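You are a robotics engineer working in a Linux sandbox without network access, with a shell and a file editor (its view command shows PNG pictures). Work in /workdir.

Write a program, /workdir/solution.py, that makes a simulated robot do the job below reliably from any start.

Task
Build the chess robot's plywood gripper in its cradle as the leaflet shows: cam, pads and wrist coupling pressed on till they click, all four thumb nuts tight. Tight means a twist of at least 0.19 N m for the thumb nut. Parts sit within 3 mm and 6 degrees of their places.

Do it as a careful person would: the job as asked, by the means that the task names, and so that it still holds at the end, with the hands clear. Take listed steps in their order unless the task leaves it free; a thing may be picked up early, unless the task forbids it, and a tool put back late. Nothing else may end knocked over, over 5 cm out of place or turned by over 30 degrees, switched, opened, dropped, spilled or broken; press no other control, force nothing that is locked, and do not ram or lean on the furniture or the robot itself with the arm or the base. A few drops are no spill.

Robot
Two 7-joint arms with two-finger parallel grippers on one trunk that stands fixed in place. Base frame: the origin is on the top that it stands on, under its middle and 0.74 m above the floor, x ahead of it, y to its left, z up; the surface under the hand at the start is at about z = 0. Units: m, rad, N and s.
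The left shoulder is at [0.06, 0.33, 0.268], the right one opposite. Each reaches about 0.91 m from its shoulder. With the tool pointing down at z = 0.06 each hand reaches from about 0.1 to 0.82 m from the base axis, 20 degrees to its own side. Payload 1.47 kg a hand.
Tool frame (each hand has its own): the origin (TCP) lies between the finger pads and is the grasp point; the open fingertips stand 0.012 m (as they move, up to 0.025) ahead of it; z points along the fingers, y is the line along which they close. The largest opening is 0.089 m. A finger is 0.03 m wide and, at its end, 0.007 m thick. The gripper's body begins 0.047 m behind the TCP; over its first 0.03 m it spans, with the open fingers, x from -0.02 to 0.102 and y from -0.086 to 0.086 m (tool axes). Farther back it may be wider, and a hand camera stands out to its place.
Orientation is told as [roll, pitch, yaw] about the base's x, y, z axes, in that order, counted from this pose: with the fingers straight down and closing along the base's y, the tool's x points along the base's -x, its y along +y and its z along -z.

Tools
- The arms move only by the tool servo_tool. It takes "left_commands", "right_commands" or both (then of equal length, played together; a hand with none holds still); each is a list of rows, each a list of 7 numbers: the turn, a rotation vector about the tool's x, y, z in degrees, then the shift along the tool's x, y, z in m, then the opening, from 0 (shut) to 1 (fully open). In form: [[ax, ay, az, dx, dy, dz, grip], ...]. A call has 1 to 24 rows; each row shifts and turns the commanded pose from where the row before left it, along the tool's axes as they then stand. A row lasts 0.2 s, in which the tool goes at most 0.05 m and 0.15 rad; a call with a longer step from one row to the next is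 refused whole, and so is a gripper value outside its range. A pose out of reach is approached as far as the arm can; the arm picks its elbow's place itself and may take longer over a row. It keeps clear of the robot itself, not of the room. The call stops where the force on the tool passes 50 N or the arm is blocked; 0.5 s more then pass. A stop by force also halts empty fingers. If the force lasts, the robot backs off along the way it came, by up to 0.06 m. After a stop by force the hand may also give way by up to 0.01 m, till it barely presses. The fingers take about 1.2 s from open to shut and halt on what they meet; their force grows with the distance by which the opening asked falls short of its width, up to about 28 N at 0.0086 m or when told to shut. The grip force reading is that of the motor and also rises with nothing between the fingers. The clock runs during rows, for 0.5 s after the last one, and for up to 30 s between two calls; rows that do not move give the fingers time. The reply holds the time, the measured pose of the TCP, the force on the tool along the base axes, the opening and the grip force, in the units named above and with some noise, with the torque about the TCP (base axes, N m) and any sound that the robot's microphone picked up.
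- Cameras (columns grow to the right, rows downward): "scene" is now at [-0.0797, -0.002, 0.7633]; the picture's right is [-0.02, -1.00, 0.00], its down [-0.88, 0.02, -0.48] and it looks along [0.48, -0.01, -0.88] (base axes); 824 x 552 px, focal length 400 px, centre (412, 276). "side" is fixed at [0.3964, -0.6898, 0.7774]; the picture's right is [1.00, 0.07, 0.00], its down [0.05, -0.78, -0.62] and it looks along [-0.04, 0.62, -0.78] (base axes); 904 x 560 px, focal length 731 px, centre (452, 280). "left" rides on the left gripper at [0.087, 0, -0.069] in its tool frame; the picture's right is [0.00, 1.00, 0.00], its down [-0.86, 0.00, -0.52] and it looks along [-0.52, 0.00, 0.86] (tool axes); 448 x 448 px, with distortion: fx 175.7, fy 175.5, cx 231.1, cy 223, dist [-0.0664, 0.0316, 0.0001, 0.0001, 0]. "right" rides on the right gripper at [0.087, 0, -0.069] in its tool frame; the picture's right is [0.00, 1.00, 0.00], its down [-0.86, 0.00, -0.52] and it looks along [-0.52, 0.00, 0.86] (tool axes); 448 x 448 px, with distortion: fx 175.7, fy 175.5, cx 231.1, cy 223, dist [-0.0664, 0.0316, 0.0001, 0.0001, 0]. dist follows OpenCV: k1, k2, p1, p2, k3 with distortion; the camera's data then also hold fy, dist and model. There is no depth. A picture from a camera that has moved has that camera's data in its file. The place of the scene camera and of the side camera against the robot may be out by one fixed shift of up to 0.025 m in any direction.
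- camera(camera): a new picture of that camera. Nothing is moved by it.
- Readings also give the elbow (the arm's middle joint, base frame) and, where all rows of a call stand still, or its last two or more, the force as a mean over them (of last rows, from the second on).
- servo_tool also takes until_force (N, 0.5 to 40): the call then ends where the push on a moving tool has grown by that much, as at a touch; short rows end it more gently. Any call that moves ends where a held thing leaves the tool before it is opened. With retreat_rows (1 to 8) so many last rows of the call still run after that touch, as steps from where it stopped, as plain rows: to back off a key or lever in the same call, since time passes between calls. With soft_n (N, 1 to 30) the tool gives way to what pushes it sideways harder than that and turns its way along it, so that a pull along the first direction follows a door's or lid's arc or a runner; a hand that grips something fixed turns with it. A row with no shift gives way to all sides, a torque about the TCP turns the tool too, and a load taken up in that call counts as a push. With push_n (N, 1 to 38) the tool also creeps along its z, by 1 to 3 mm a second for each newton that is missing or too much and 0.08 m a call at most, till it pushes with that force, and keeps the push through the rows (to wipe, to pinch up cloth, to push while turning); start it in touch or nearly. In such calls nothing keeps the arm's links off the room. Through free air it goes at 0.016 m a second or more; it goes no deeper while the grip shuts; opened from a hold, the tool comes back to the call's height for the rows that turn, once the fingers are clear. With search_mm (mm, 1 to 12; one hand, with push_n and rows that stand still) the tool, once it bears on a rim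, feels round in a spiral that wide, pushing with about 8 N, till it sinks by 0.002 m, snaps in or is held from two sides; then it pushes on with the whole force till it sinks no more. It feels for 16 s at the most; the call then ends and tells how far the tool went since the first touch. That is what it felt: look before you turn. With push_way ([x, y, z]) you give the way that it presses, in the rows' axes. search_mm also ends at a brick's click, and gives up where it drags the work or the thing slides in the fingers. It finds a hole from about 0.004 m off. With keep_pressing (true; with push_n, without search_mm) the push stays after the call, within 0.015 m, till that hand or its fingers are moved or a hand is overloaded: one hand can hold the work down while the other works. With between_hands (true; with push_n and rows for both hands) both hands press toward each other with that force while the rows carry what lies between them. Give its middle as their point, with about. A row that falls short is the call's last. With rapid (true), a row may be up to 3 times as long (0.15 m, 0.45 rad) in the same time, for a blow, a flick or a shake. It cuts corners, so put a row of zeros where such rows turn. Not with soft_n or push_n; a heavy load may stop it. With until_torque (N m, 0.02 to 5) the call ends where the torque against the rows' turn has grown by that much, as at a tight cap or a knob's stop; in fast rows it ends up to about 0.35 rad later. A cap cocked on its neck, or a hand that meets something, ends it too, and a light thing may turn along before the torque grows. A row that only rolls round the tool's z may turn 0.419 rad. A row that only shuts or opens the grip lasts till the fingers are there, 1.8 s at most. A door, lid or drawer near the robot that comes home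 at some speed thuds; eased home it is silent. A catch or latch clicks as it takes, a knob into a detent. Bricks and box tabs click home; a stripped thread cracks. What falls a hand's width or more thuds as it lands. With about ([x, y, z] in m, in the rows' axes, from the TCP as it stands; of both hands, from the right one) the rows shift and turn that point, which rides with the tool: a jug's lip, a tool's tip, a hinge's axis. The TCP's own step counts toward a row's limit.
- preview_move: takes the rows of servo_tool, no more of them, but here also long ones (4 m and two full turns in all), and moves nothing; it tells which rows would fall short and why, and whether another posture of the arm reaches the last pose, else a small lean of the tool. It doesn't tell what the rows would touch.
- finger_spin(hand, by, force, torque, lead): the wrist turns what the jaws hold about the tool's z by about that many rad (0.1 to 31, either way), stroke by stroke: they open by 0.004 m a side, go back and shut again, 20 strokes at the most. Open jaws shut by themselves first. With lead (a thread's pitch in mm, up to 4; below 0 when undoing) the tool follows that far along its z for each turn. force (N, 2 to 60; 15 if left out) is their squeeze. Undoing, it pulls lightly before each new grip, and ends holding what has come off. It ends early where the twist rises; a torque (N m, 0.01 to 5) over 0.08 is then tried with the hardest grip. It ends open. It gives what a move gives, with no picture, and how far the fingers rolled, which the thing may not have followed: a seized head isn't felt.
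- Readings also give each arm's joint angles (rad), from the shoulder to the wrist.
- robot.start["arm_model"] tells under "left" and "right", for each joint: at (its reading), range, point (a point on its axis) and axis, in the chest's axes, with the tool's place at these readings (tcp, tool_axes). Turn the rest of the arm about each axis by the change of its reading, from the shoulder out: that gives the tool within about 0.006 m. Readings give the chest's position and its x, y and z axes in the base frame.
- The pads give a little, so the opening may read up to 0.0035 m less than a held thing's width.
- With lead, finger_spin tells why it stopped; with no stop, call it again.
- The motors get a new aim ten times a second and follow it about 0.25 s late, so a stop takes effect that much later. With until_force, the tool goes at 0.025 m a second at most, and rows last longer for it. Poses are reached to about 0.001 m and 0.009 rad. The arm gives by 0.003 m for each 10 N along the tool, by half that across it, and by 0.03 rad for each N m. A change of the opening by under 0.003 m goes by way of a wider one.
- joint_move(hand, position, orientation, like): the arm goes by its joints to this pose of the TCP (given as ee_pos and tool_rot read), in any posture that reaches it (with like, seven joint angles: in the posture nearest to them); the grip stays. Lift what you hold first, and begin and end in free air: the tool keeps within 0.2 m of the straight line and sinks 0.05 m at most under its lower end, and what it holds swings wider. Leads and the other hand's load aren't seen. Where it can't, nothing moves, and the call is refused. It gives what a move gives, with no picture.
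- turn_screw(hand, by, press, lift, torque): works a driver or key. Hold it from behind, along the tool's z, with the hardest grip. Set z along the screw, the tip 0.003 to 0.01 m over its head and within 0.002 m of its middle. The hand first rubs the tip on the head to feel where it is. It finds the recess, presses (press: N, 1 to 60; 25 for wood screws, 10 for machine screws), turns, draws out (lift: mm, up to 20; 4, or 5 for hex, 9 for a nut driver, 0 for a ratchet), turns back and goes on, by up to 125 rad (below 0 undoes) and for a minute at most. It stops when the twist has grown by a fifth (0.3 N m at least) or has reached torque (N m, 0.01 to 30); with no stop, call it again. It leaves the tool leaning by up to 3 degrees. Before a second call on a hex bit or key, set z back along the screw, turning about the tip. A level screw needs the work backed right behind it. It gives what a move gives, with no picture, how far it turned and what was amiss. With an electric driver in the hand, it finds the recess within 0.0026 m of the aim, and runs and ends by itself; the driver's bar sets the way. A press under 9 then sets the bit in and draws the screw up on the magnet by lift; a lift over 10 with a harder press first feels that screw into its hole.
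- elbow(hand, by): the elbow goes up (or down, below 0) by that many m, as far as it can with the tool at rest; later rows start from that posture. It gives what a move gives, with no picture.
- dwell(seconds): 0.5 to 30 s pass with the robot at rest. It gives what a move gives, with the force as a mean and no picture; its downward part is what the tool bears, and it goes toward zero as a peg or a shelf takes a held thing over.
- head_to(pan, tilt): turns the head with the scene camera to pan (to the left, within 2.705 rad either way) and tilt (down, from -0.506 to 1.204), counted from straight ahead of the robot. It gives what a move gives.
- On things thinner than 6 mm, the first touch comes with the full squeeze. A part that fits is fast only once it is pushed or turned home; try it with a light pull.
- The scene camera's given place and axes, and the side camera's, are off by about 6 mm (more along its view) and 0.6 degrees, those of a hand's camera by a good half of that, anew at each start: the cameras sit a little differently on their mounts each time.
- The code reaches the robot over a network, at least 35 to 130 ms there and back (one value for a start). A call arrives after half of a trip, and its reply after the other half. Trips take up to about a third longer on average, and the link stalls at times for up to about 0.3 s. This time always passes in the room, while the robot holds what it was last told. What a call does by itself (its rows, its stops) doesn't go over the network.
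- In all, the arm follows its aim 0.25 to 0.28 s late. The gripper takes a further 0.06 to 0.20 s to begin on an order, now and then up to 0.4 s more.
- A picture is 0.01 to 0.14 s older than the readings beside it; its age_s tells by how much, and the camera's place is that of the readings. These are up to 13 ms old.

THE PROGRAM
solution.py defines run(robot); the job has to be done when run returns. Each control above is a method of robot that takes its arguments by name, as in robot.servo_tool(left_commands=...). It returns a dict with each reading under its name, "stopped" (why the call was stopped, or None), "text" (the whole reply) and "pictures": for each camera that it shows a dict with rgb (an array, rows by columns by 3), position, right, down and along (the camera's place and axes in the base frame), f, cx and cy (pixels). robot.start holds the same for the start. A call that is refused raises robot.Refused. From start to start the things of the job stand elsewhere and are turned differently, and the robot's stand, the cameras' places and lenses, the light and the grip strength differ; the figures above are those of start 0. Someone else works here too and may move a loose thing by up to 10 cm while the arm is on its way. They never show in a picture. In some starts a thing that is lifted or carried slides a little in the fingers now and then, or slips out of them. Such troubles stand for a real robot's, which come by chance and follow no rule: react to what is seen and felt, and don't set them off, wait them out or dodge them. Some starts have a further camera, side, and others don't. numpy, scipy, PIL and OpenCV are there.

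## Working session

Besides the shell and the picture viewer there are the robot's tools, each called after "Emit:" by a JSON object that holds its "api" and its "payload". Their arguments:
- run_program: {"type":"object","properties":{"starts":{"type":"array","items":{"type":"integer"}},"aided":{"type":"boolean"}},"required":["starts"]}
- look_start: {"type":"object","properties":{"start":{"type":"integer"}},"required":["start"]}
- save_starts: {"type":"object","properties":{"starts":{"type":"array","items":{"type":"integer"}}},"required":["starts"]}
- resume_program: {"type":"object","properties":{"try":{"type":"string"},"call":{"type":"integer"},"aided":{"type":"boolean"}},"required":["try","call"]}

Start 0 reads:
clock: 0.0
left_ee_pos: [0.4035, 0.2268, 0.2952]
left_tool_rot: [0.0, 0.0, 0.0]
left_contact_force: [-0.9, -0.4, -1.3]
left_moment: [0.02, 0.05, 0.0]
left_opening: 0.0887
left_grip_force: 0.1
left_joint angles: [0.646, -0.429, -0.293, 2.244, -0.126, 1.312, -2.731]
left_elbow: [0.0077, 0.3865, 0.5547]
right_ee_pos: [0.4399, -0.1439, 0.2548]
right_tool_rot: [0.0, 0.0, 0.0]
right_contact_force: [0.1, 0.2, -0.5]
right_moment: [0.01, 0.0, 0.0]
right_opening: 0.0887
right_grip_force: 0.0
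right_joint angles: [1.457, -0.295, -0.911, 2.142, -0.25, 1.194, -2.48]
right_elbow: [0.0938, -0.3875, 0.5594]
chest position: [0.0, 0.0, 0.2679]
chest axes: [[1.0, 0.0004, 0.0], [-0.0004, 1.0, 0.0], [0.0, 0.0, 1.0]]
head pan, tilt: [-0.024, 1.066]
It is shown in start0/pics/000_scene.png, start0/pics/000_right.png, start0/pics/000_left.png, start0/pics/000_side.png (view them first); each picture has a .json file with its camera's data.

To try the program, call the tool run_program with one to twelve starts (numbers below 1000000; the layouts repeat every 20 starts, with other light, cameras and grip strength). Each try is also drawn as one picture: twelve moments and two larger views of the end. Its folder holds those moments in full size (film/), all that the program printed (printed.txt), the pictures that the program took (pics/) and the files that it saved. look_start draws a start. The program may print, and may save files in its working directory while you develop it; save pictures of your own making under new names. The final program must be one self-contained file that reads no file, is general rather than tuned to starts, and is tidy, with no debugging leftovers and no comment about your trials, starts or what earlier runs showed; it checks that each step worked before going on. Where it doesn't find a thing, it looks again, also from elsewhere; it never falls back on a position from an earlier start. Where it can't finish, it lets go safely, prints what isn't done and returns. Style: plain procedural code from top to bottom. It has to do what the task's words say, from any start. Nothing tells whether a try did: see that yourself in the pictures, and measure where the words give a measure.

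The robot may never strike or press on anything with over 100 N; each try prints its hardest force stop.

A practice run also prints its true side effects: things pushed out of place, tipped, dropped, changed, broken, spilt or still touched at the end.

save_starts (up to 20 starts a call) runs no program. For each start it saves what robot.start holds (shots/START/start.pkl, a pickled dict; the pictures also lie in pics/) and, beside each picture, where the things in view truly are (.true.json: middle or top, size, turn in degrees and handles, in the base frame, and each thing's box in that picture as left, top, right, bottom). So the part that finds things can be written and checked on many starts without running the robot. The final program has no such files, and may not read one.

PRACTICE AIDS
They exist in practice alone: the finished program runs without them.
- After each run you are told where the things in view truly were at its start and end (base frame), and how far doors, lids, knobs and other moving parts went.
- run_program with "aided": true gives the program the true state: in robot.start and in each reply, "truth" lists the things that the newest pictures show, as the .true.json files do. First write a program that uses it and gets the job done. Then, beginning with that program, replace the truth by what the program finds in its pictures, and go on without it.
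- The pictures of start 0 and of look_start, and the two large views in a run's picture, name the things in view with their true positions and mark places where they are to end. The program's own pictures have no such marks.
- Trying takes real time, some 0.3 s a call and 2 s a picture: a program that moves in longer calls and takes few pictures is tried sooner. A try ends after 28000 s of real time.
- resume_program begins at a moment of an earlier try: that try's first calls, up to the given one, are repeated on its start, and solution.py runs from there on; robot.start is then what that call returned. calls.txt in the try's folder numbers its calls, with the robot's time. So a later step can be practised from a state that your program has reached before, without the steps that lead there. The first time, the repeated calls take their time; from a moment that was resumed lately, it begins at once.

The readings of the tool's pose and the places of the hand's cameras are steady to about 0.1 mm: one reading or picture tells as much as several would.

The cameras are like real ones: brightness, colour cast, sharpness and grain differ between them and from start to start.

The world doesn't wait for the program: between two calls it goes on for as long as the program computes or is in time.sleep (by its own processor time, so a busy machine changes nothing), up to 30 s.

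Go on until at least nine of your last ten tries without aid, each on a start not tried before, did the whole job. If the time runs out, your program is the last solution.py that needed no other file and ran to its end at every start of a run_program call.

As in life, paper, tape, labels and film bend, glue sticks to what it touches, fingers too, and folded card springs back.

```bash
cd /workdir; ls -laR . | head -50; cat start0/pics/*.json; nproc; free -g; python3 -c "import numpy, scipy, cv2, PIL; print(numpy.__version__, scipy.__version__, cv2.__version__, PIL.__version__)"; python3 --version
```

```text
.:
total 16
drwxr-xr-x  4 agent agent 4096 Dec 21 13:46 .
drwxr-xr-x 22 root  root  4096 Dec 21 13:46 ..
drwxr-xr-x  2 agent agent 4096 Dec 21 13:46 pics
drwxr-xr-x  3 agent agent 4096 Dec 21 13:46 start0

./pics:
total 8
drwxr-xr-x 2 agent agent 4096 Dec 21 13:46 .
drwxr-xr-x 4 agent agent 4096 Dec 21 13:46 ..

./start0:
total 12
drwxr-xr-x 3 agent agent 4096 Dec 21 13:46 .
drwxr-xr-x 4 agent agent 4096 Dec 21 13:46 ..
drwxr-xr-x 2 agent agent 4096 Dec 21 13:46 pics

./start0/pics:
total 1688
drwxr-xr-x 2 agent agent   4096 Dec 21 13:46 .
drwxr-xr-x 3 agent agent   4096 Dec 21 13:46 ..
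-rw-r--r-- 1 agent agent    275 Jan  1  1970 000_left.json
-rw-r--r-- 1 agent agent 255784 Jan  1  1970 000_left.png
-rw-r--r-- 1 agent agent    275 Jan  1  1970 000_right.json
-rw-r--r-- 1 agent agent 252001 Jan  1  1970 000_right.png
-rw-r--r-- 1 agent agent    198 Jan  1  1970 000_scene.json
-rw-r--r-- 1 agent agent 580239 Jan  1  1970 000_scene.png
-rw-r--r-- 1 agent agent    197 Jan  1  1970 000_side.json
-rw-r--r-- 1 agent agent 608320 Jan  1  1970 000_side.png
{"position": [0.3175, 0.2272, 0.3648], "right": [0.0008, 1.0, -0.0001], "down": [0.8558, -0.0006, 0.5173], "along": [0.5173, -0.0005, -0.8558], "f": 175.7, "cx": 231.1, "cy": 223.0, "fy": 175.5, "dist": [-0.0664, 0.0316, 0.0001, 0.0001, 0], "model": "radial", "age_s": 0.126}{"position": [0.3537, -0.144, 0.3234], "right": [0.0011, 1.0, -0.0002], "down": [0.8558, -0.0009, 0.5174], "along": [0.5174, -0.0008, -0.8558], "f": 175.7, "cx": 231.1, "cy": 223.0, "fy": 175.5, "dist": [-0.0664, 0.0316, 0.0001, 0.0001, 0], "model": "radial", "age_s": 0.114}{"position": [-0.0797, -0.002, 0.7633], "right": [-0.024, -0.9997, 0.0], "down": [-0.8751, 0.021, -0.4834], "along": [0.4833, -0.0116, -0.8754], "f": 400.2, "cx": 412.0, "cy": 276.0, "age_s": 0.139}{"position": [0.3964, -0.6898, 0.7774], "right": [0.9976, 0.0699, 0.0], "down": [0.0547, -0.7809, -0.6222], "along": [-0.0435, 0.6207, -0.7828], "f": 730.6, "cx": 452.0, "cy": 280.0, "age_s": 0.11}2
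               total        used        free      shared  buff/cache   available
Mem:               3           0           3           0           0           3
Swap:              0           0           0
2.3.5 1.16.1 4.12.0 12.3.0
Python 3.13.15
```

View /workdir/start0/pics/000_scene.png

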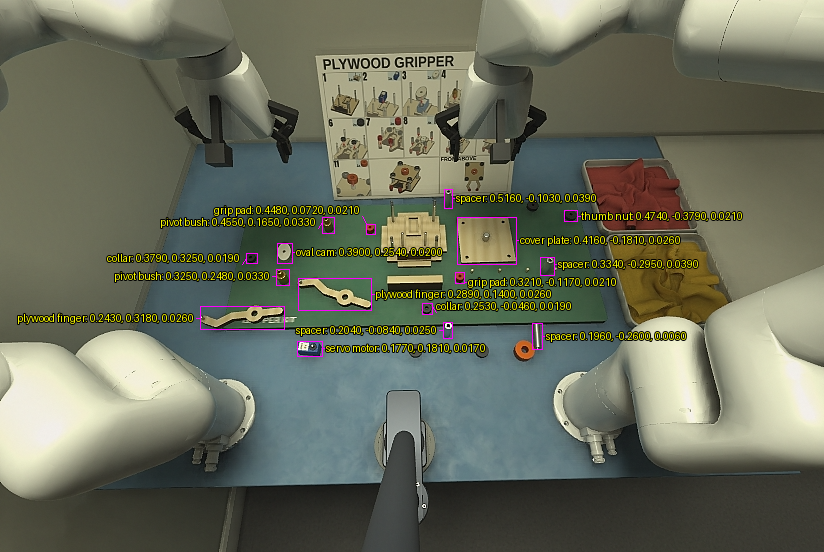

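View /workdir/start0/pics/000_right.png

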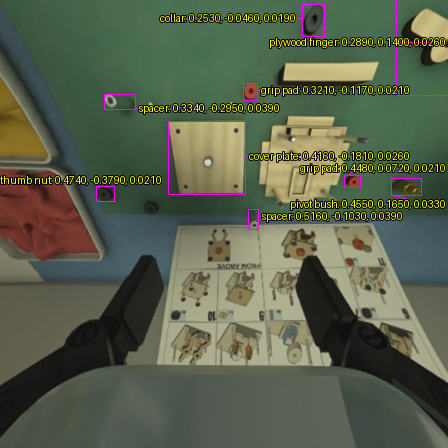

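View /workdir/start0/pics/000_left.png

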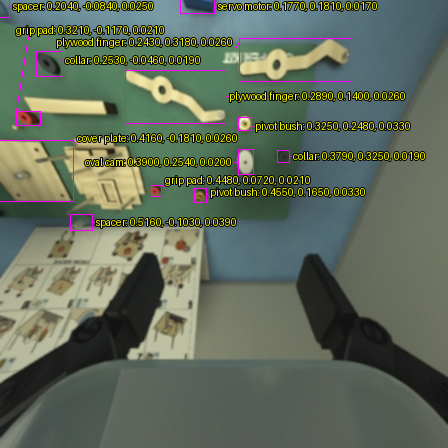

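View /workdir/start0/pics/000_side.png

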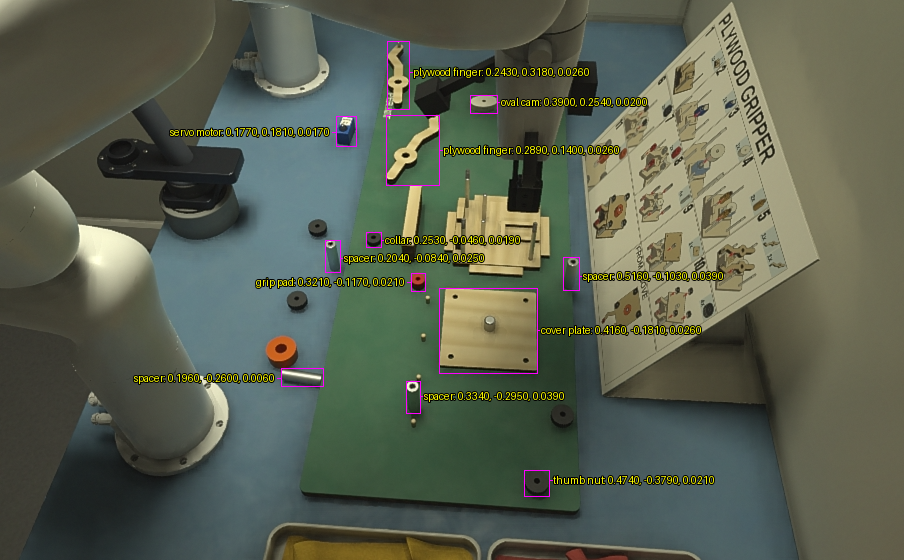

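Emit:
{"api": "save_starts", "payload": {"starts": [0,1,2,3,4,5,6,7,8,9,10,11,12,13,14,15,16,17,18,19]}}

```text
shots/0: start.pkl, pics/000_scene.true.json, pics/000_right.true.json, pics/000_left.true.json, pics/000_side.true.json
shots/1: start.pkl, pics/000_scene.true.json, pics/000_right.true.json, pics/000_left.true.json, pics/000_side.true.json
shots/2: start.pkl, pics/000_scene.true.json, pics/000_right.true.json, pics/000_left.true.json, pics/000_side.true.json
shots/3: start.pkl, pics/000_scene.true.json, pics/000_right.true.json, pics/000_left.true.json, pics/000_side.true.json
shots/4: start.pkl, pics/000_scene.true.json, pics/000_right.true.json, pics/000_left.true.json, pics/000_side.true.json
shots/5: start.pkl, pics/000_scene.true.json, pics/000_right.true.json, pics/000_left.true.json, pics/000_side.true.json
shots/6: start.pkl, pics/000_scene.true.json, pics/000_right.true.json, pics/000_left.true.json, pics/000_side.true.json
shots/7: start.pkl, pics/000_scene.true.json, pics/000_right.true.json, pics/000_left.true.json, pics/000_side.true.json
shots/8: start.pkl, pics/000_scene.true.json, pics/000_right.true.json, pics/000_left.true.json, pics/000_side.true.json
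shots/9: start.pkl, pics/000_scene.true.json, pics/000_right.true.json, pics/000_left.true.json, pics/000_side.true.json
shots/10: start.pkl, pics/000_scene.true.json, pics/000_right.true.json, pics/000_left.true.json, pics/000_side.true.json
shots/11: start.pkl, pics/000_scene.true.json, pics/000_right.true.json, pics/000_left.true.json, pics/000_side.true.json
shots/12: start.pkl, pics/000_scene.true.json, pics/000_right.true.json, pics/000_left.true.json, pics/000_side.true.json
shots/13: start.pkl, pics/000_scene.true.json, pics/000_right.true.json, pics/000_left.true.json, pics/000_side.true.json
shots/14: start.pkl, pics/000_scene.true.json, pics/000_right.true.json, pics/000_left.true.json, pics/000_side.true.json
shots/15: start.pkl, pics/000_scene.true.json, pics/000_right.true.json, pics/000_left.true.json, pics/000_side.true.json
shots/16: start.pkl, pics/000_scene.true.json, pics/000_right.true.json, pics/000_left.true.json, pics/000_side.true.json
shots/17: start.pkl, pics/000_scene.true.json, pics/000_right.true.json, pics/000_left.true.json, pics/000_side.true.json
shots/18: start.pkl, pics/000_scene.true.json, pics/000_right.true.json, pics/000_left.true.json, pics/000_side.true.json
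shots/19: start.pkl, pics/000_scene.true.json, pics/000_right.true.json, pics/000_left.true.json, pics/000_side.true.json
```

```bash
cd /workdir; ls -R shots/0; cat shots/0/pics/000_scene.true.json; echo; python3 -c "
import pickle
d=pickle.load(open('shots/0/start.pkl','rb'))
for k,v in d.items():
    if k=='pictures':
        for c,p in v.items(): print(c,{a:(b if a!='rgb' else b.shape) for a,b in p.items()})
    else: print(k,':',v)
"
```

```text
shots/0:
pics
start.pkl

shots/0/pics:
000_left.json
000_left.png
000_left.true.json
000_right.json
000_right.png
000_right.true.json
000_scene.json
000_scene.png
000_scene.true.json
000_side.json
000_side.png
000_side.true.json
{"time_s": 0.0, "things": [{"name": "servo motor", "centre": [0.177, 0.181, 0.017], "size": [0.02, 0.04, 0.034], "yaw": -5.0, "tilt": 0, "foot_top_z": [0.0, 0.034], "box": [297, 341, 322, 356]}, {"name": "pivot bush", "centre": [0.325, 0.248, 0.033], "size": [0.02, 0.02, 0.039], "yaw": 126.0, "tilt": 0, "foot_top_z": [0.014, 0.053], "box": [276, 269, 289, 285]}, {"name": "plywood finger", "centre": [0.289, 0.14, 0.026], "size": [0.037, 0.16, 0.023], "yaw": 160.0, "tilt": 0, "foot_top_z": [0.014, 0.037], "box": [298, 278, 371, 310]}, {"name": "collar", "centre": [0.253, -0.046, 0.019], "size": [0.02, 0.02, 0.009], "yaw": -85.0, "tilt": 0, "foot_top_z": [0.014, 0.023], "box": [422, 303, 432, 314]}, {"name": "pivot bush", "centre": [0.455, 0.165, 0.033], "size": [0.02, 0.02, 0.039], "yaw": -146.0, "tilt": 0, "foot_top_z": [0.014, 0.053], "box": [322, 217, 334, 233]}, {"name": "plywood finger", "centre": [0.243, 0.318, 0.026], "size": [0.037, 0.16, 0.023], "yaw": -174.0, "tilt": 0, "foot_top_z": [0.014, 0.037], "box": [200, 306, 284, 329]}, {"name": "collar", "centre": [0.379, 0.325, 0.019], "size": [0.02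, 0.02, 0.009], "yaw": 1.0, "tilt": 0, "foot_top_z": [0.014, 0.023], "box": [246, 253, 257, 263]}, {"name": "spacer", "centre": [0.516, -0.103, 0.039], "size": [0.014, 0.014, 0.049], "yaw": 42.0, "tilt": 0, "foot_top_z": [0.014, 0.063], "box": [444, 189, 452, 208]}, {"name": "spacer", "centre": [0.196, -0.26, 0.006], "size": [0.014, 0.014, 0.049], "yaw": -96.0, "tilt": 90, "foot_top_z": [-0.003, 0.016], "box": [532, 323, 542, 349]}, {"name": "spacer", "centre": [0.334, -0.295, 0.039], "size": [0.014, 0.014, 0.049], "yaw": 91.0, "tilt": 0, "foot_top_z": [0.014, 0.063], "box": [540, 257, 554, 275]}, {"name": "spacer", "centre": [0.204, -0.084, 0.025], "size": [0.014, 0.014, 0.049], "yaw": -119.0, "tilt": 0, "foot_top_z": [0.0, 0.049], "box": [443, 322, 452, 338]}, {"name": "cover plate", "centre": [0.416, -0.181, 0.026], "size": [0.116, 0.116, 0.023], "yaw": -179.0, "tilt": 0, "foot_top_z": [0.014, 0.037], "box": [457, 217, 516, 264]}, {"name": "oval cam", "centre": [0.39, 0.254, 0.02], "size": [0.028, 0.044, 0.012], "yaw": -80.0, "tilt": 0, "foot_top_z": [0.014, 0.026], "box": [277, 243, 292, 263]}, {"name": "grip pad", "centre": [0.448, 0.072, 0.021], "size": [0.018, 0.018, 0.014], "yaw": -114.0, "tilt": 0, "foot_top_z": [0.014, 0.028], "box": [366, 224, 375, 234]}, {"name": "grip pad", "centre": [0.321, -0.117, 0.021], "size": [0.018, 0.018, 0.014], "yaw": 136.0, "tilt": 0, "foot_top_z": [0.014, 0.028], "box": [455, 272, 464, 283]}, {"name": "thumb nut", "centre": [0.474, -0.379, 0.021], "size": [0.026, 0.026, 0.013], "yaw": -131.0, "tilt": 0, "foot_top_z": [0.014, 0.027], "box": [564, 210, 577, 221]}]}
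stopped : None
text : clock: 0.0
left_ee_pos: [0.4035, 0.2268, 0.2952]
left_tool_rot: [0.0, 0.0, 0.0]
left_contact_force: [-0.9, -0.4, -1.3]
left_moment: [0.02, 0.05, 0.0]
left_opening: 0.0887
left_grip_force: 0.1
left_joint angles: [0.646, -0.429, -0.293, 2.244, -0.126, 1.312, -2.731]
left_elbow: [0.0077, 0.3865, 0.5547]
right_ee_pos: [0.4399, -0.1439, 0.2548]
right_tool_rot: [0.0, 0.0, 0.0]
right_contact_force: [0.1, 0.2, -0.5]
right_moment: [0.01, 0.0, 0.0]
right_opening: 0.0887
right_grip_force: 0.0
right_joint angles: [1.457, -0.295, -0.911, 2.142, -0.25, 1.194, -2.48]
right_elbow: [0.0938, -0.3875, 0.5594]
chest position: [0.0, 0.0, 0.2679]
chest axes: [[1.0, 0.0004, 0.0], [-0.0004, 1.0, 0.0], [0.0, 0.0, 1.0]]
head pan, tilt: [-0.024, 1.066]
clock : 0.0
left_ee_pos : [0.4035, 0.2268, 0.2952]
left_tool_rot : [0.0, 0.0, 0.0]
left_contact_force : [-0.9, -0.4, -1.3]
left_moment : [0.02, 0.05, 0.0]
left_opening : 0.0887
left_grip_force : 0.1
left_joint angles : [0.646, -0.429, -0.293, 2.244, -0.126, 1.312, -2.731]
left_elbow : [0.0077, 0.3865, 0.5547]
right_ee_pos : [0.4399, -0.1439, 0.2548]
right_tool_rot : [0.0, 0.0, 0.0]
right_contact_force : [0.1, 0.2, -0.5]
right_moment : [0.01, 0.0, 0.0]
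right_opening : 0.0887
right_grip_force : 0.0
right_joint angles : [1.457, -0.295, -0.911, 2.142, -0.25, 1.194, -2.48]
right_elbow : [0.0938, -0.3875, 0.5594]
chest position : [0.0, 0.0, 0.2679]
chest axes : [[1.0, 0.0004, 0.0], [-0.0004, 1.0, 0.0], [0.0, 0.0, 1.0]]
head pan, tilt : [-0.024, 1.066]
scene {'position': array([-0.0797, -0.002 ,  0.7633]), 'right': array([-0.024 , -0.9997,  0.    ]), 'down': array([-0.8751,  0.021 , -0.4834]), 'along': array([ 0.4833, -0.0116, -0.8754]), 'f': 400.2, 'cx': 412.0, 'cy': 276.0, 'age_s': 0.139, 'rgb': (552, 824, 3)}
right {'position': array([ 0.3537, -0.144 ,  0.3234]), 'right': array([ 1.1e-03,  1.0e+00, -2.0e-04]), 'down': array([ 0.8558, -0.0009,  0.5174]), 'along': array([ 5.174e-01, -8.000e-04, -8.558e-01]), 'f': 175.7, 'cx': 231.1, 'cy': 223.0, 'fy': 175.5, 'dist': array([-0.0664,  0.0316,  0.0001,  0.0001,  0.    ]), 'model': 'radial', 'age_s': 0.114, 'rgb': (448, 448, 3)}
left {'position': array([0.3175, 0.2272, 0.3648]), 'right': array([ 8.e-04,  1.e+00, -1.e-04]), 'down': array([ 8.558e-01, -6.000e-04,  5.173e-01]), 'along': array([ 5.173e-01, -5.000e-04, -8.558e-01]), 'f': 175.7, 'cx': 231.1, 'cy': 223.0, 'fy': 175.5, 'dist': array([-0.0664,  0.0316,  0.0001,  0.0001,  0.    ]), 'model': 'radial', 'age_s': 0.126, 'rgb': (448, 448, 3)}
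side {'position': array([ 0.3964, -0.6898,  0.7774]), 'right': array([0.9976, 0.0699, 0.    ]), 'down': array([ 0.0547, -0.7809, -0.6222]), 'along': array([-0.0435,  0.6207, -0.7828]), 'f': 730.6, 'cx': 452.0, 'cy': 280.0, 'age_s': 0.11, 'rgb': (560, 904, 3)}
arm_model : {'left': {'at': [0.6456, -0.42953, -0.29304, 2.24467, -0.12479, 1.31196, -2.73127], 'range': [[-3.05433, 3.05433], [-2.02458, 2.05949], [-3.05433, 3.05433], [-0.05236, 3.15905], [-3.05433, 3.05433], [-1.65806, 3.10669], [-3.05433, 3.05433]], 'point': [[0.06, 0.33, 0.0], [0.06, 0.33, 0.0], [-0.0374, 0.4034, 0.2664], [0.0082, 0.388, 0.2874], [0.3337, 0.2571, 0.274], [0.3337, 0.2571, 0.274], [0.4034, 0.2268, 0.177]], 'axis': [[0.0, 0.0, -1.0], [0.6017, 0.7987, 0.0], [0.3325, -0.2505, -0.9092], [0.3663, 0.9227, -0.1203], [-0.8866, 0.3853, 0.256], [0.3986, 0.9171, 0.0001], [0.0, 0.0, 1.0]], 'slides': [False, False, False, False, False, False, False], 'tcp': [0.4035, 0.2268, 0.0272], 'tool_axes': [[-1.0, -0.0004, 0.0], [-0.0004, 1.0, 0.0], [0.0, 0.0, -1.0]]}, 'right': {'at': [1.45752, -0.29409, -0.91019, 2.14222, -0.24888, 1.19398, -2.48011], 'range': [[-3.05433, 3.05433], [-2.02458, 2.05949], [-3.05433, 3.05433], [-0.05236, 3.15905], [-3.05433, 3.05433], [-1.65806, 3.10669], [-3.05433, 3.05433]], 'point': [[0.06, -0.33, 0.0], [0.06, -0.33, 0.0], [0.0504, -0.4144, 0.2805], [0.0951, -0.3884, 0.2898], [0.3798, -0.1908, 0.2336], [0.3798, -0.1908, 0.2336], [0.4398, -0.1441, 0.1366]], 'axis': [[0.0, 0.0, 1.0], [-0.9936, 0.113, 0.0], [-0.0328, -0.288, 0.9571], [-0.5242, 0.8203, 0.2289], [0.7335, 0.5715, -0.368], [-0.6146, 0.7888, -0.0001], [0.0001, -0.0001, -1.0]], 'slides': [False, False, False, False, False, False, False], 'tcp': [0.4398, -0.1441, -0.0132], 'tool_axes': [[-1.0, -0.0004, -0.0001], [-0.0004, 1.0, -0.0001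], [0.0001, -0.0001, -1.0]]}}
```

```bash
cd /workdir; python3 -c "
import json,glob
for s in range(20):
    th={}
    for c in ['scene','side','left','right']:
        d=json.load(open(f'shots/{s}/pics/000_{c}.true.json'))
        for t in d['things']:
            th[(t['name'],tuple(t['centre']))]=t
    print('START',s,len(th))
    if s<3:
      for k in sorted(th):
        t=th[k]; print('  ',{a:b for a,b in t.items() if a!='box'})
    else:
      print('   ',[(k[0],th[k]['tilt']) for k in sorted(th) if th[k]['tilt']!=0], sorted(set(k[0] for k in th)))
"
python3 -c "
import cv2,numpy as np
ims=[cv2.imread(f'/workdir/shots/{s}/pics/000_scene.png')[30:400,130:730] for s in range(20)]
for k in range(0,20,6):
    g=ims[k:k+6]
    while len(g)<6: g.append(g[0]*0)
    cv2.imwrite(f'/tmp/m{k}.png',np.vstack([np.hstack(g[i:i+2]) for i in (0,2,4)]))
"
```

```text
START 0 16
   {'name': 'collar', 'centre': [0.253, -0.046, 0.019], 'size': [0.02, 0.02, 0.009], 'yaw': -85.0, 'tilt': 0, 'foot_top_z': [0.014, 0.023]}
   {'name': 'collar', 'centre': [0.379, 0.325, 0.019], 'size': [0.02, 0.02, 0.009], 'yaw': 1.0, 'tilt': 0, 'foot_top_z': [0.014, 0.023]}
   {'name': 'cover plate', 'centre': [0.416, -0.181, 0.026], 'size': [0.116, 0.116, 0.023], 'yaw': -179.0, 'tilt': 0, 'foot_top_z': [0.014, 0.037]}
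   {'name': 'grip pad', 'centre': [0.321, -0.117, 0.021], 'size': [0.018, 0.018, 0.014], 'yaw': 136.0, 'tilt': 0, 'foot_top_z': [0.014, 0.028]}
   {'name': 'grip pad', 'centre': [0.448, 0.072, 0.021], 'size': [0.018, 0.018, 0.014], 'yaw': -114.0, 'tilt': 0, 'foot_top_z': [0.014, 0.028]}
   {'name': 'oval cam', 'centre': [0.39, 0.254, 0.02], 'size': [0.028, 0.044, 0.012], 'yaw': -80.0, 'tilt': 0, 'foot_top_z': [0.014, 0.026]}
   {'name': 'pivot bush', 'centre': [0.325, 0.248, 0.033], 'size': [0.02, 0.02, 0.039], 'yaw': 126.0, 'tilt': 0, 'foot_top_z': [0.014, 0.053]}
   {'name': 'pivot bush', 'centre': [0.455, 0.165, 0.033], 'size': [0.02, 0.02, 0.039], 'yaw': -146.0, 'tilt': 0, 'foot_top_z': [0.014, 0.053]}
   {'name': 'plywood finger', 'centre': [0.243, 0.318, 0.026], 'size': [0.037, 0.16, 0.023], 'yaw': -174.0, 'tilt': 0, 'foot_top_z': [0.014, 0.037]}
   {'name': 'plywood finger', 'centre': [0.289, 0.14, 0.026], 'size': [0.037, 0.16, 0.023], 'yaw': 160.0, 'tilt': 0, 'foot_top_z': [0.014, 0.037]}
   {'name': 'servo motor', 'centre': [0.177, 0.181, 0.017], 'size': [0.02, 0.04, 0.034], 'yaw': -5.0, 'tilt': 0, 'foot_top_z': [0.0, 0.034]}
   {'name': 'spacer', 'centre': [0.196, -0.26, 0.006], 'size': [0.014, 0.014, 0.049], 'yaw': -96.0, 'tilt': 90, 'foot_top_z': [-0.003, 0.016]}
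   {'name': 'spacer', 'centre': [0.204, -0.084, 0.025], 'size': [0.014, 0.014, 0.049], 'yaw': -119.0, 'tilt': 0, 'foot_top_z': [0.0, 0.049]}
   {'name': 'spacer', 'centre': [0.334, -0.295, 0.039], 'size': [0.014, 0.014, 0.049], 'yaw': 91.0, 'tilt': 0, 'foot_top_z': [0.014, 0.063]}
   {'name': 'spacer', 'centre': [0.516, -0.103, 0.039], 'size': [0.014, 0.014, 0.049], 'yaw': 42.0, 'tilt': 0, 'foot_top_z': [0.014, 0.063]}
   {'name': 'thumb nut', 'centre': [0.474, -0.379, 0.021], 'size': [0.026, 0.026, 0.013], 'yaw': -131.0, 'tilt': 0, 'foot_top_z': [0.014, 0.027]}
START 1 16
   {'name': 'collar', 'centre': [0.479, 0.115, 0.019], 'size': [0.02, 0.02, 0.009], 'yaw': -44.0, 'tilt': 0, 'foot_top_z': [0.014, 0.023]}
   {'name': 'collar', 'centre': [0.485, 0.38, 0.005], 'size': [0.02, 0.02, 0.009], 'yaw': 78.0, 'tilt': 0, 'foot_top_z': [0.0, 0.009]}
   {'name': 'cover plate', 'centre': [0.451, -0.344, 0.026], 'size': [0.116, 0.116, 0.023], 'yaw': 165.0, 'tilt': 0, 'foot_top_z': [0.014, 0.037]}
   {'name': 'grip pad', 'centre': [0.343, 0.396, 0.007], 'size': [0.018, 0.018, 0.014], 'yaw': -162.0, 'tilt': 0, 'foot_top_z': [0.0, 0.014]}
   {'name': 'grip pad', 'centre': [0.441, 0.312, 0.021], 'size': [0.018, 0.018, 0.014], 'yaw': -143.0, 'tilt': 0, 'foot_top_z': [0.014, 0.028]}
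   {'name': 'oval cam', 'centre': [0.545, 0.264, 0.006], 'size': [0.028, 0.044, 0.012], 'yaw': 28.0, 'tilt': 0, 'foot_top_z': [0.0, 0.012]}
   {'name': 'pivot bush', 'centre': [0.36, 0.262, 0.033], 'size': [0.02, 0.02, 0.039], 'yaw': 145.0, 'tilt': 0, 'foot_top_z': [0.014, 0.053]}
   {'name': 'pivot bush', 'centre': [0.513, 0.171, 0.033], 'size': [0.02, 0.02, 0.039], 'yaw': 39.0, 'tilt': 0, 'foot_top_z': [0.014, 0.053]}
   {'name': 'plywood finger', 'centre': [0.233, 0.055, 0.026], 'size': [0.037, 0.16, 0.023], 'yaw': 88.0, 'tilt': 0, 'foot_top_z': [0.014, 0.037]}
   {'name': 'plywood finger', 'centre': [0.386, 0.172, 0.026], 'size': [0.037, 0.16, 0.023], 'yaw': -90.0, 'tilt': 0, 'foot_top_z': [0.014, 0.037]}
   {'name': 'servo motor', 'centre': [0.182, 0.216, 0.01], 'size': [0.02, 0.04, 0.034], 'yaw': -108.0, 'tilt': 90, 'foot_top_z': [0.0, 0.02]}
   {'name': 'spacer', 'centre': [0.169, -0.234, 0.025], 'size': [0.014, 0.014, 0.049], 'yaw': 66.0, 'tilt': 0, 'foot_top_z': [0.0, 0.049]}
   {'name': 'spacer', 'centre': [0.248, -0.049, 0.039], 'size': [0.014, 0.014, 0.049], 'yaw': -85.0, 'tilt': 0, 'foot_top_z': [0.014, 0.063]}
   {'name': 'spacer', 'centre': [0.255, -0.09, 0.039], 'size': [0.014, 0.014, 0.049], 'yaw': -38.0, 'tilt': 0, 'foot_top_z': [0.014, 0.063]}
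   {'name': 'spacer', 'centre': [0.5, -0.011, 0.039], 'size': [0.014, 0.014, 0.049], 'yaw': -166.0, 'tilt': 0, 'foot_top_z': [0.014, 0.063]}
   {'name': 'thumb nut', 'centre': [0.51, 0.066, 0.021], 'size': [0.026, 0.026, 0.013], 'yaw': -109.0, 'tilt': 0, 'foot_top_z': [0.014, 0.027]}
START 2 16
   {'name': 'collar', 'centre': [0.182, -0.009, 0.005], 'size': [0.02, 0.02, 0.009], 'yaw': -41.0, 'tilt': 0, 'foot_top_z': [0.0, 0.009]}
   {'name': 'collar', 'centre': [0.207, 0.068, 0.009], 'size': [0.02, 0.02, 0.009], 'yaw': -91.0, 'tilt': 90, 'foot_top_z': [-0.004, 0.022]}
   {'name': 'cover plate', 'centre': [0.439, -0.199, 0.026], 'size': [0.116, 0.116, 0.023], 'yaw': -90.0, 'tilt': 0, 'foot_top_z': [0.014, 0.037]}
   {'name': 'grip pad', 'centre': [0.191, 0.256, 0.007], 'size': [0.018, 0.018, 0.014], 'yaw': -34.0, 'tilt': 0, 'foot_top_z': [0.0, 0.014]}
   {'name': 'grip pad', 'centre': [0.232, -0.053, 0.021], 'size': [0.018, 0.018, 0.014], 'yaw': 110.0, 'tilt': 0, 'foot_top_z': [0.014, 0.028]}
   {'name': 'oval cam', 'centre': [0.21, 0.325, 0.013], 'size': [0.028, 0.044, 0.012], 'yaw': -3.0, 'tilt': 37, 'foot_top_z': [-0.001, 0.027]}
   {'name': 'pivot bush', 'centre': [0.31, 0.369, 0.019], 'size': [0.02, 0.02, 0.039], 'yaw': 152.0, 'tilt': 0, 'foot_top_z': [0.0, 0.039]}
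   {'name': 'pivot bush', 'centre': [0.501, 0.291, 0.033], 'size': [0.02, 0.02, 0.039], 'yaw': 51.0, 'tilt': 0, 'foot_top_z': [0.014, 0.053]}
   {'name': 'plywood finger', 'centre': [0.21, 0.164, 0.024], 'size': [0.037, 0.16, 0.023], 'yaw': -92.0, 'tilt': 9, 'foot_top_z': [0.0, 0.048]}
   {'name': 'plywood finger', 'centre': [0.386, 0.1, 0.026], 'size': [0.037, 0.16, 0.023], 'yaw': -90.0, 'tilt': 0, 'foot_top_z': [0.014, 0.037]}
   {'name': 'servo motor', 'centre': [0.485, 0.387, 0.017], 'size': [0.02, 0.04, 0.034], 'yaw': -55.0, 'tilt': 0, 'foot_top_z': [0.0, 0.034]}
   {'name': 'spacer', 'centre': [0.183, -0.252, 0.025], 'size': [0.014, 0.014, 0.049], 'yaw': -145.0, 'tilt': 0, 'foot_top_z': [0.0, 0.049]}
   {'name': 'spacer', 'centre': [0.268, 0.085, 0.039], 'size': [0.014, 0.014, 0.049], 'yaw': -36.0, 'tilt': 0, 'foot_top_z': [0.014, 0.063]}
   {'name': 'spacer', 'centre': [0.292, -0.371, 0.039], 'size': [0.014, 0.014, 0.049], 'yaw': -54.0, 'tilt': 0, 'foot_top_z': [0.014, 0.063]}
   {'name': 'spacer', 'centre': [0.343, -0.427, 0.024], 'size': [0.014, 0.014, 0.049], 'yaw': -7.0, 'tilt': 56, 'foot_top_z': [0.004, 0.045]}
   {'name': 'thumb nut', 'centre': [0.187, -0.362, 0.007], 'size': [0.026, 0.026, 0.013], 'yaw': -155.0, 'tilt': 180, 'foot_top_z': [0.0, 0.013]}
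START 3 16
    [('collar', 90), ('spacer', 90)] ['collar', 'cover plate', 'grip pad', 'oval cam', 'pivot bush', 'plywood finger', 'servo motor', 'spacer', 'thumb nut']
START 4 16
    [('plywood finger', 43)] ['collar', 'cover plate', 'grip pad', 'oval cam', 'pivot bush', 'plywood finger', 'servo motor', 'spacer', 'thumb nut']
START 5 16
    [('collar', 90), ('servo motor', 25), ('spacer', 90)] ['collar', 'cover plate', 'grip pad', 'oval cam', 'pivot bush', 'plywood finger', 'servo motor', 'spacer', 'thumb nut']
START 6 16
    [('plywood finger', 8)] ['collar', 'cover plate', 'grip pad', 'oval cam', 'pivot bush', 'plywood finger', 'servo motor', 'spacer', 'thumb nut']
START 7 16
    [('grip pad', 180)] ['collar', 'cover plate', 'grip pad', 'oval cam', 'pivot bush', 'plywood finger', 'servo motor', 'spacer', 'thumb nut']
START 8 16
    [('grip pad', 90)] ['collar', 'cover plate', 'grip pad', 'oval cam', 'pivot bush', 'plywood finger', 'servo motor', 'spacer', 'thumb nut']
START 9 16
    [('collar', 180), ('oval cam', 37), ('spacer', 90)] ['collar', 'cover plate', 'grip pad', 'oval cam', 'pivot bush', 'plywood finger', 'servo motor', 'spacer', 'thumb nut']
START 10 16
    [('collar', 180), ('pivot bush', 90), ('spacer', 90)] ['collar', 'cover plate', 'grip pad', 'oval cam', 'pivot bush', 'plywood finger', 'servo motor', 'spacer', 'thumb nut']
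START 11 16
    [] ['collar', 'cover plate', 'grip pad', 'oval cam', 'pivot bush', 'plywood finger', 'servo motor', 'spacer', 'thumb nut']
START 12 16
    [('plywood finger', 9)] ['collar', 'cover plate', 'grip pad', 'oval cam', 'pivot bush', 'plywood finger', 'servo motor', 'spacer', 'thumb nut']
START 13 16
    [('plywood finger', 28)] ['collar', 'cover plate', 'grip pad', 'oval cam', 'pivot bush', 'plywood finger', 'servo motor', 'spacer', 'thumb nut']
START 14 16
    [('collar', 90), ('plywood finger', 10)] ['collar', 'cover plate', 'grip pad', 'oval cam', 'pivot bush', 'plywood finger', 'servo motor', 'spacer', 'thumb nut']
START 15 16
    [] ['collar', 'cover plate', 'grip pad', 'oval cam', 'pivot bush', 'plywood finger', 'servo motor', 'spacer', 'thumb nut']
START 16 16
    [('plywood finger', 8), ('servo motor', 90)] ['collar', 'cover plate', 'grip pad', 'oval cam', 'pivot bush', 'plywood finger', 'servo motor', 'spacer', 'thumb nut']
START 17 16
    [('plywood finger', 19)] ['collar', 'cover plate', 'grip pad', 'oval cam', 'pivot bush', 'plywood finger', 'servo motor', 'spacer', 'thumb nut']
START 18 16
    [] ['collar', 'cover plate', 'grip pad', 'oval cam', 'pivot bush', 'plywood finger', 'servo motor', 'spacer', 'thumb nut']
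START 19 16
    [('plywood finger', 14)] ['collar', 'cover plate', 'grip pad', 'oval cam', 'pivot bush', 'plywood finger', 'servo motor', 'spacer', 'thumb nut']
```

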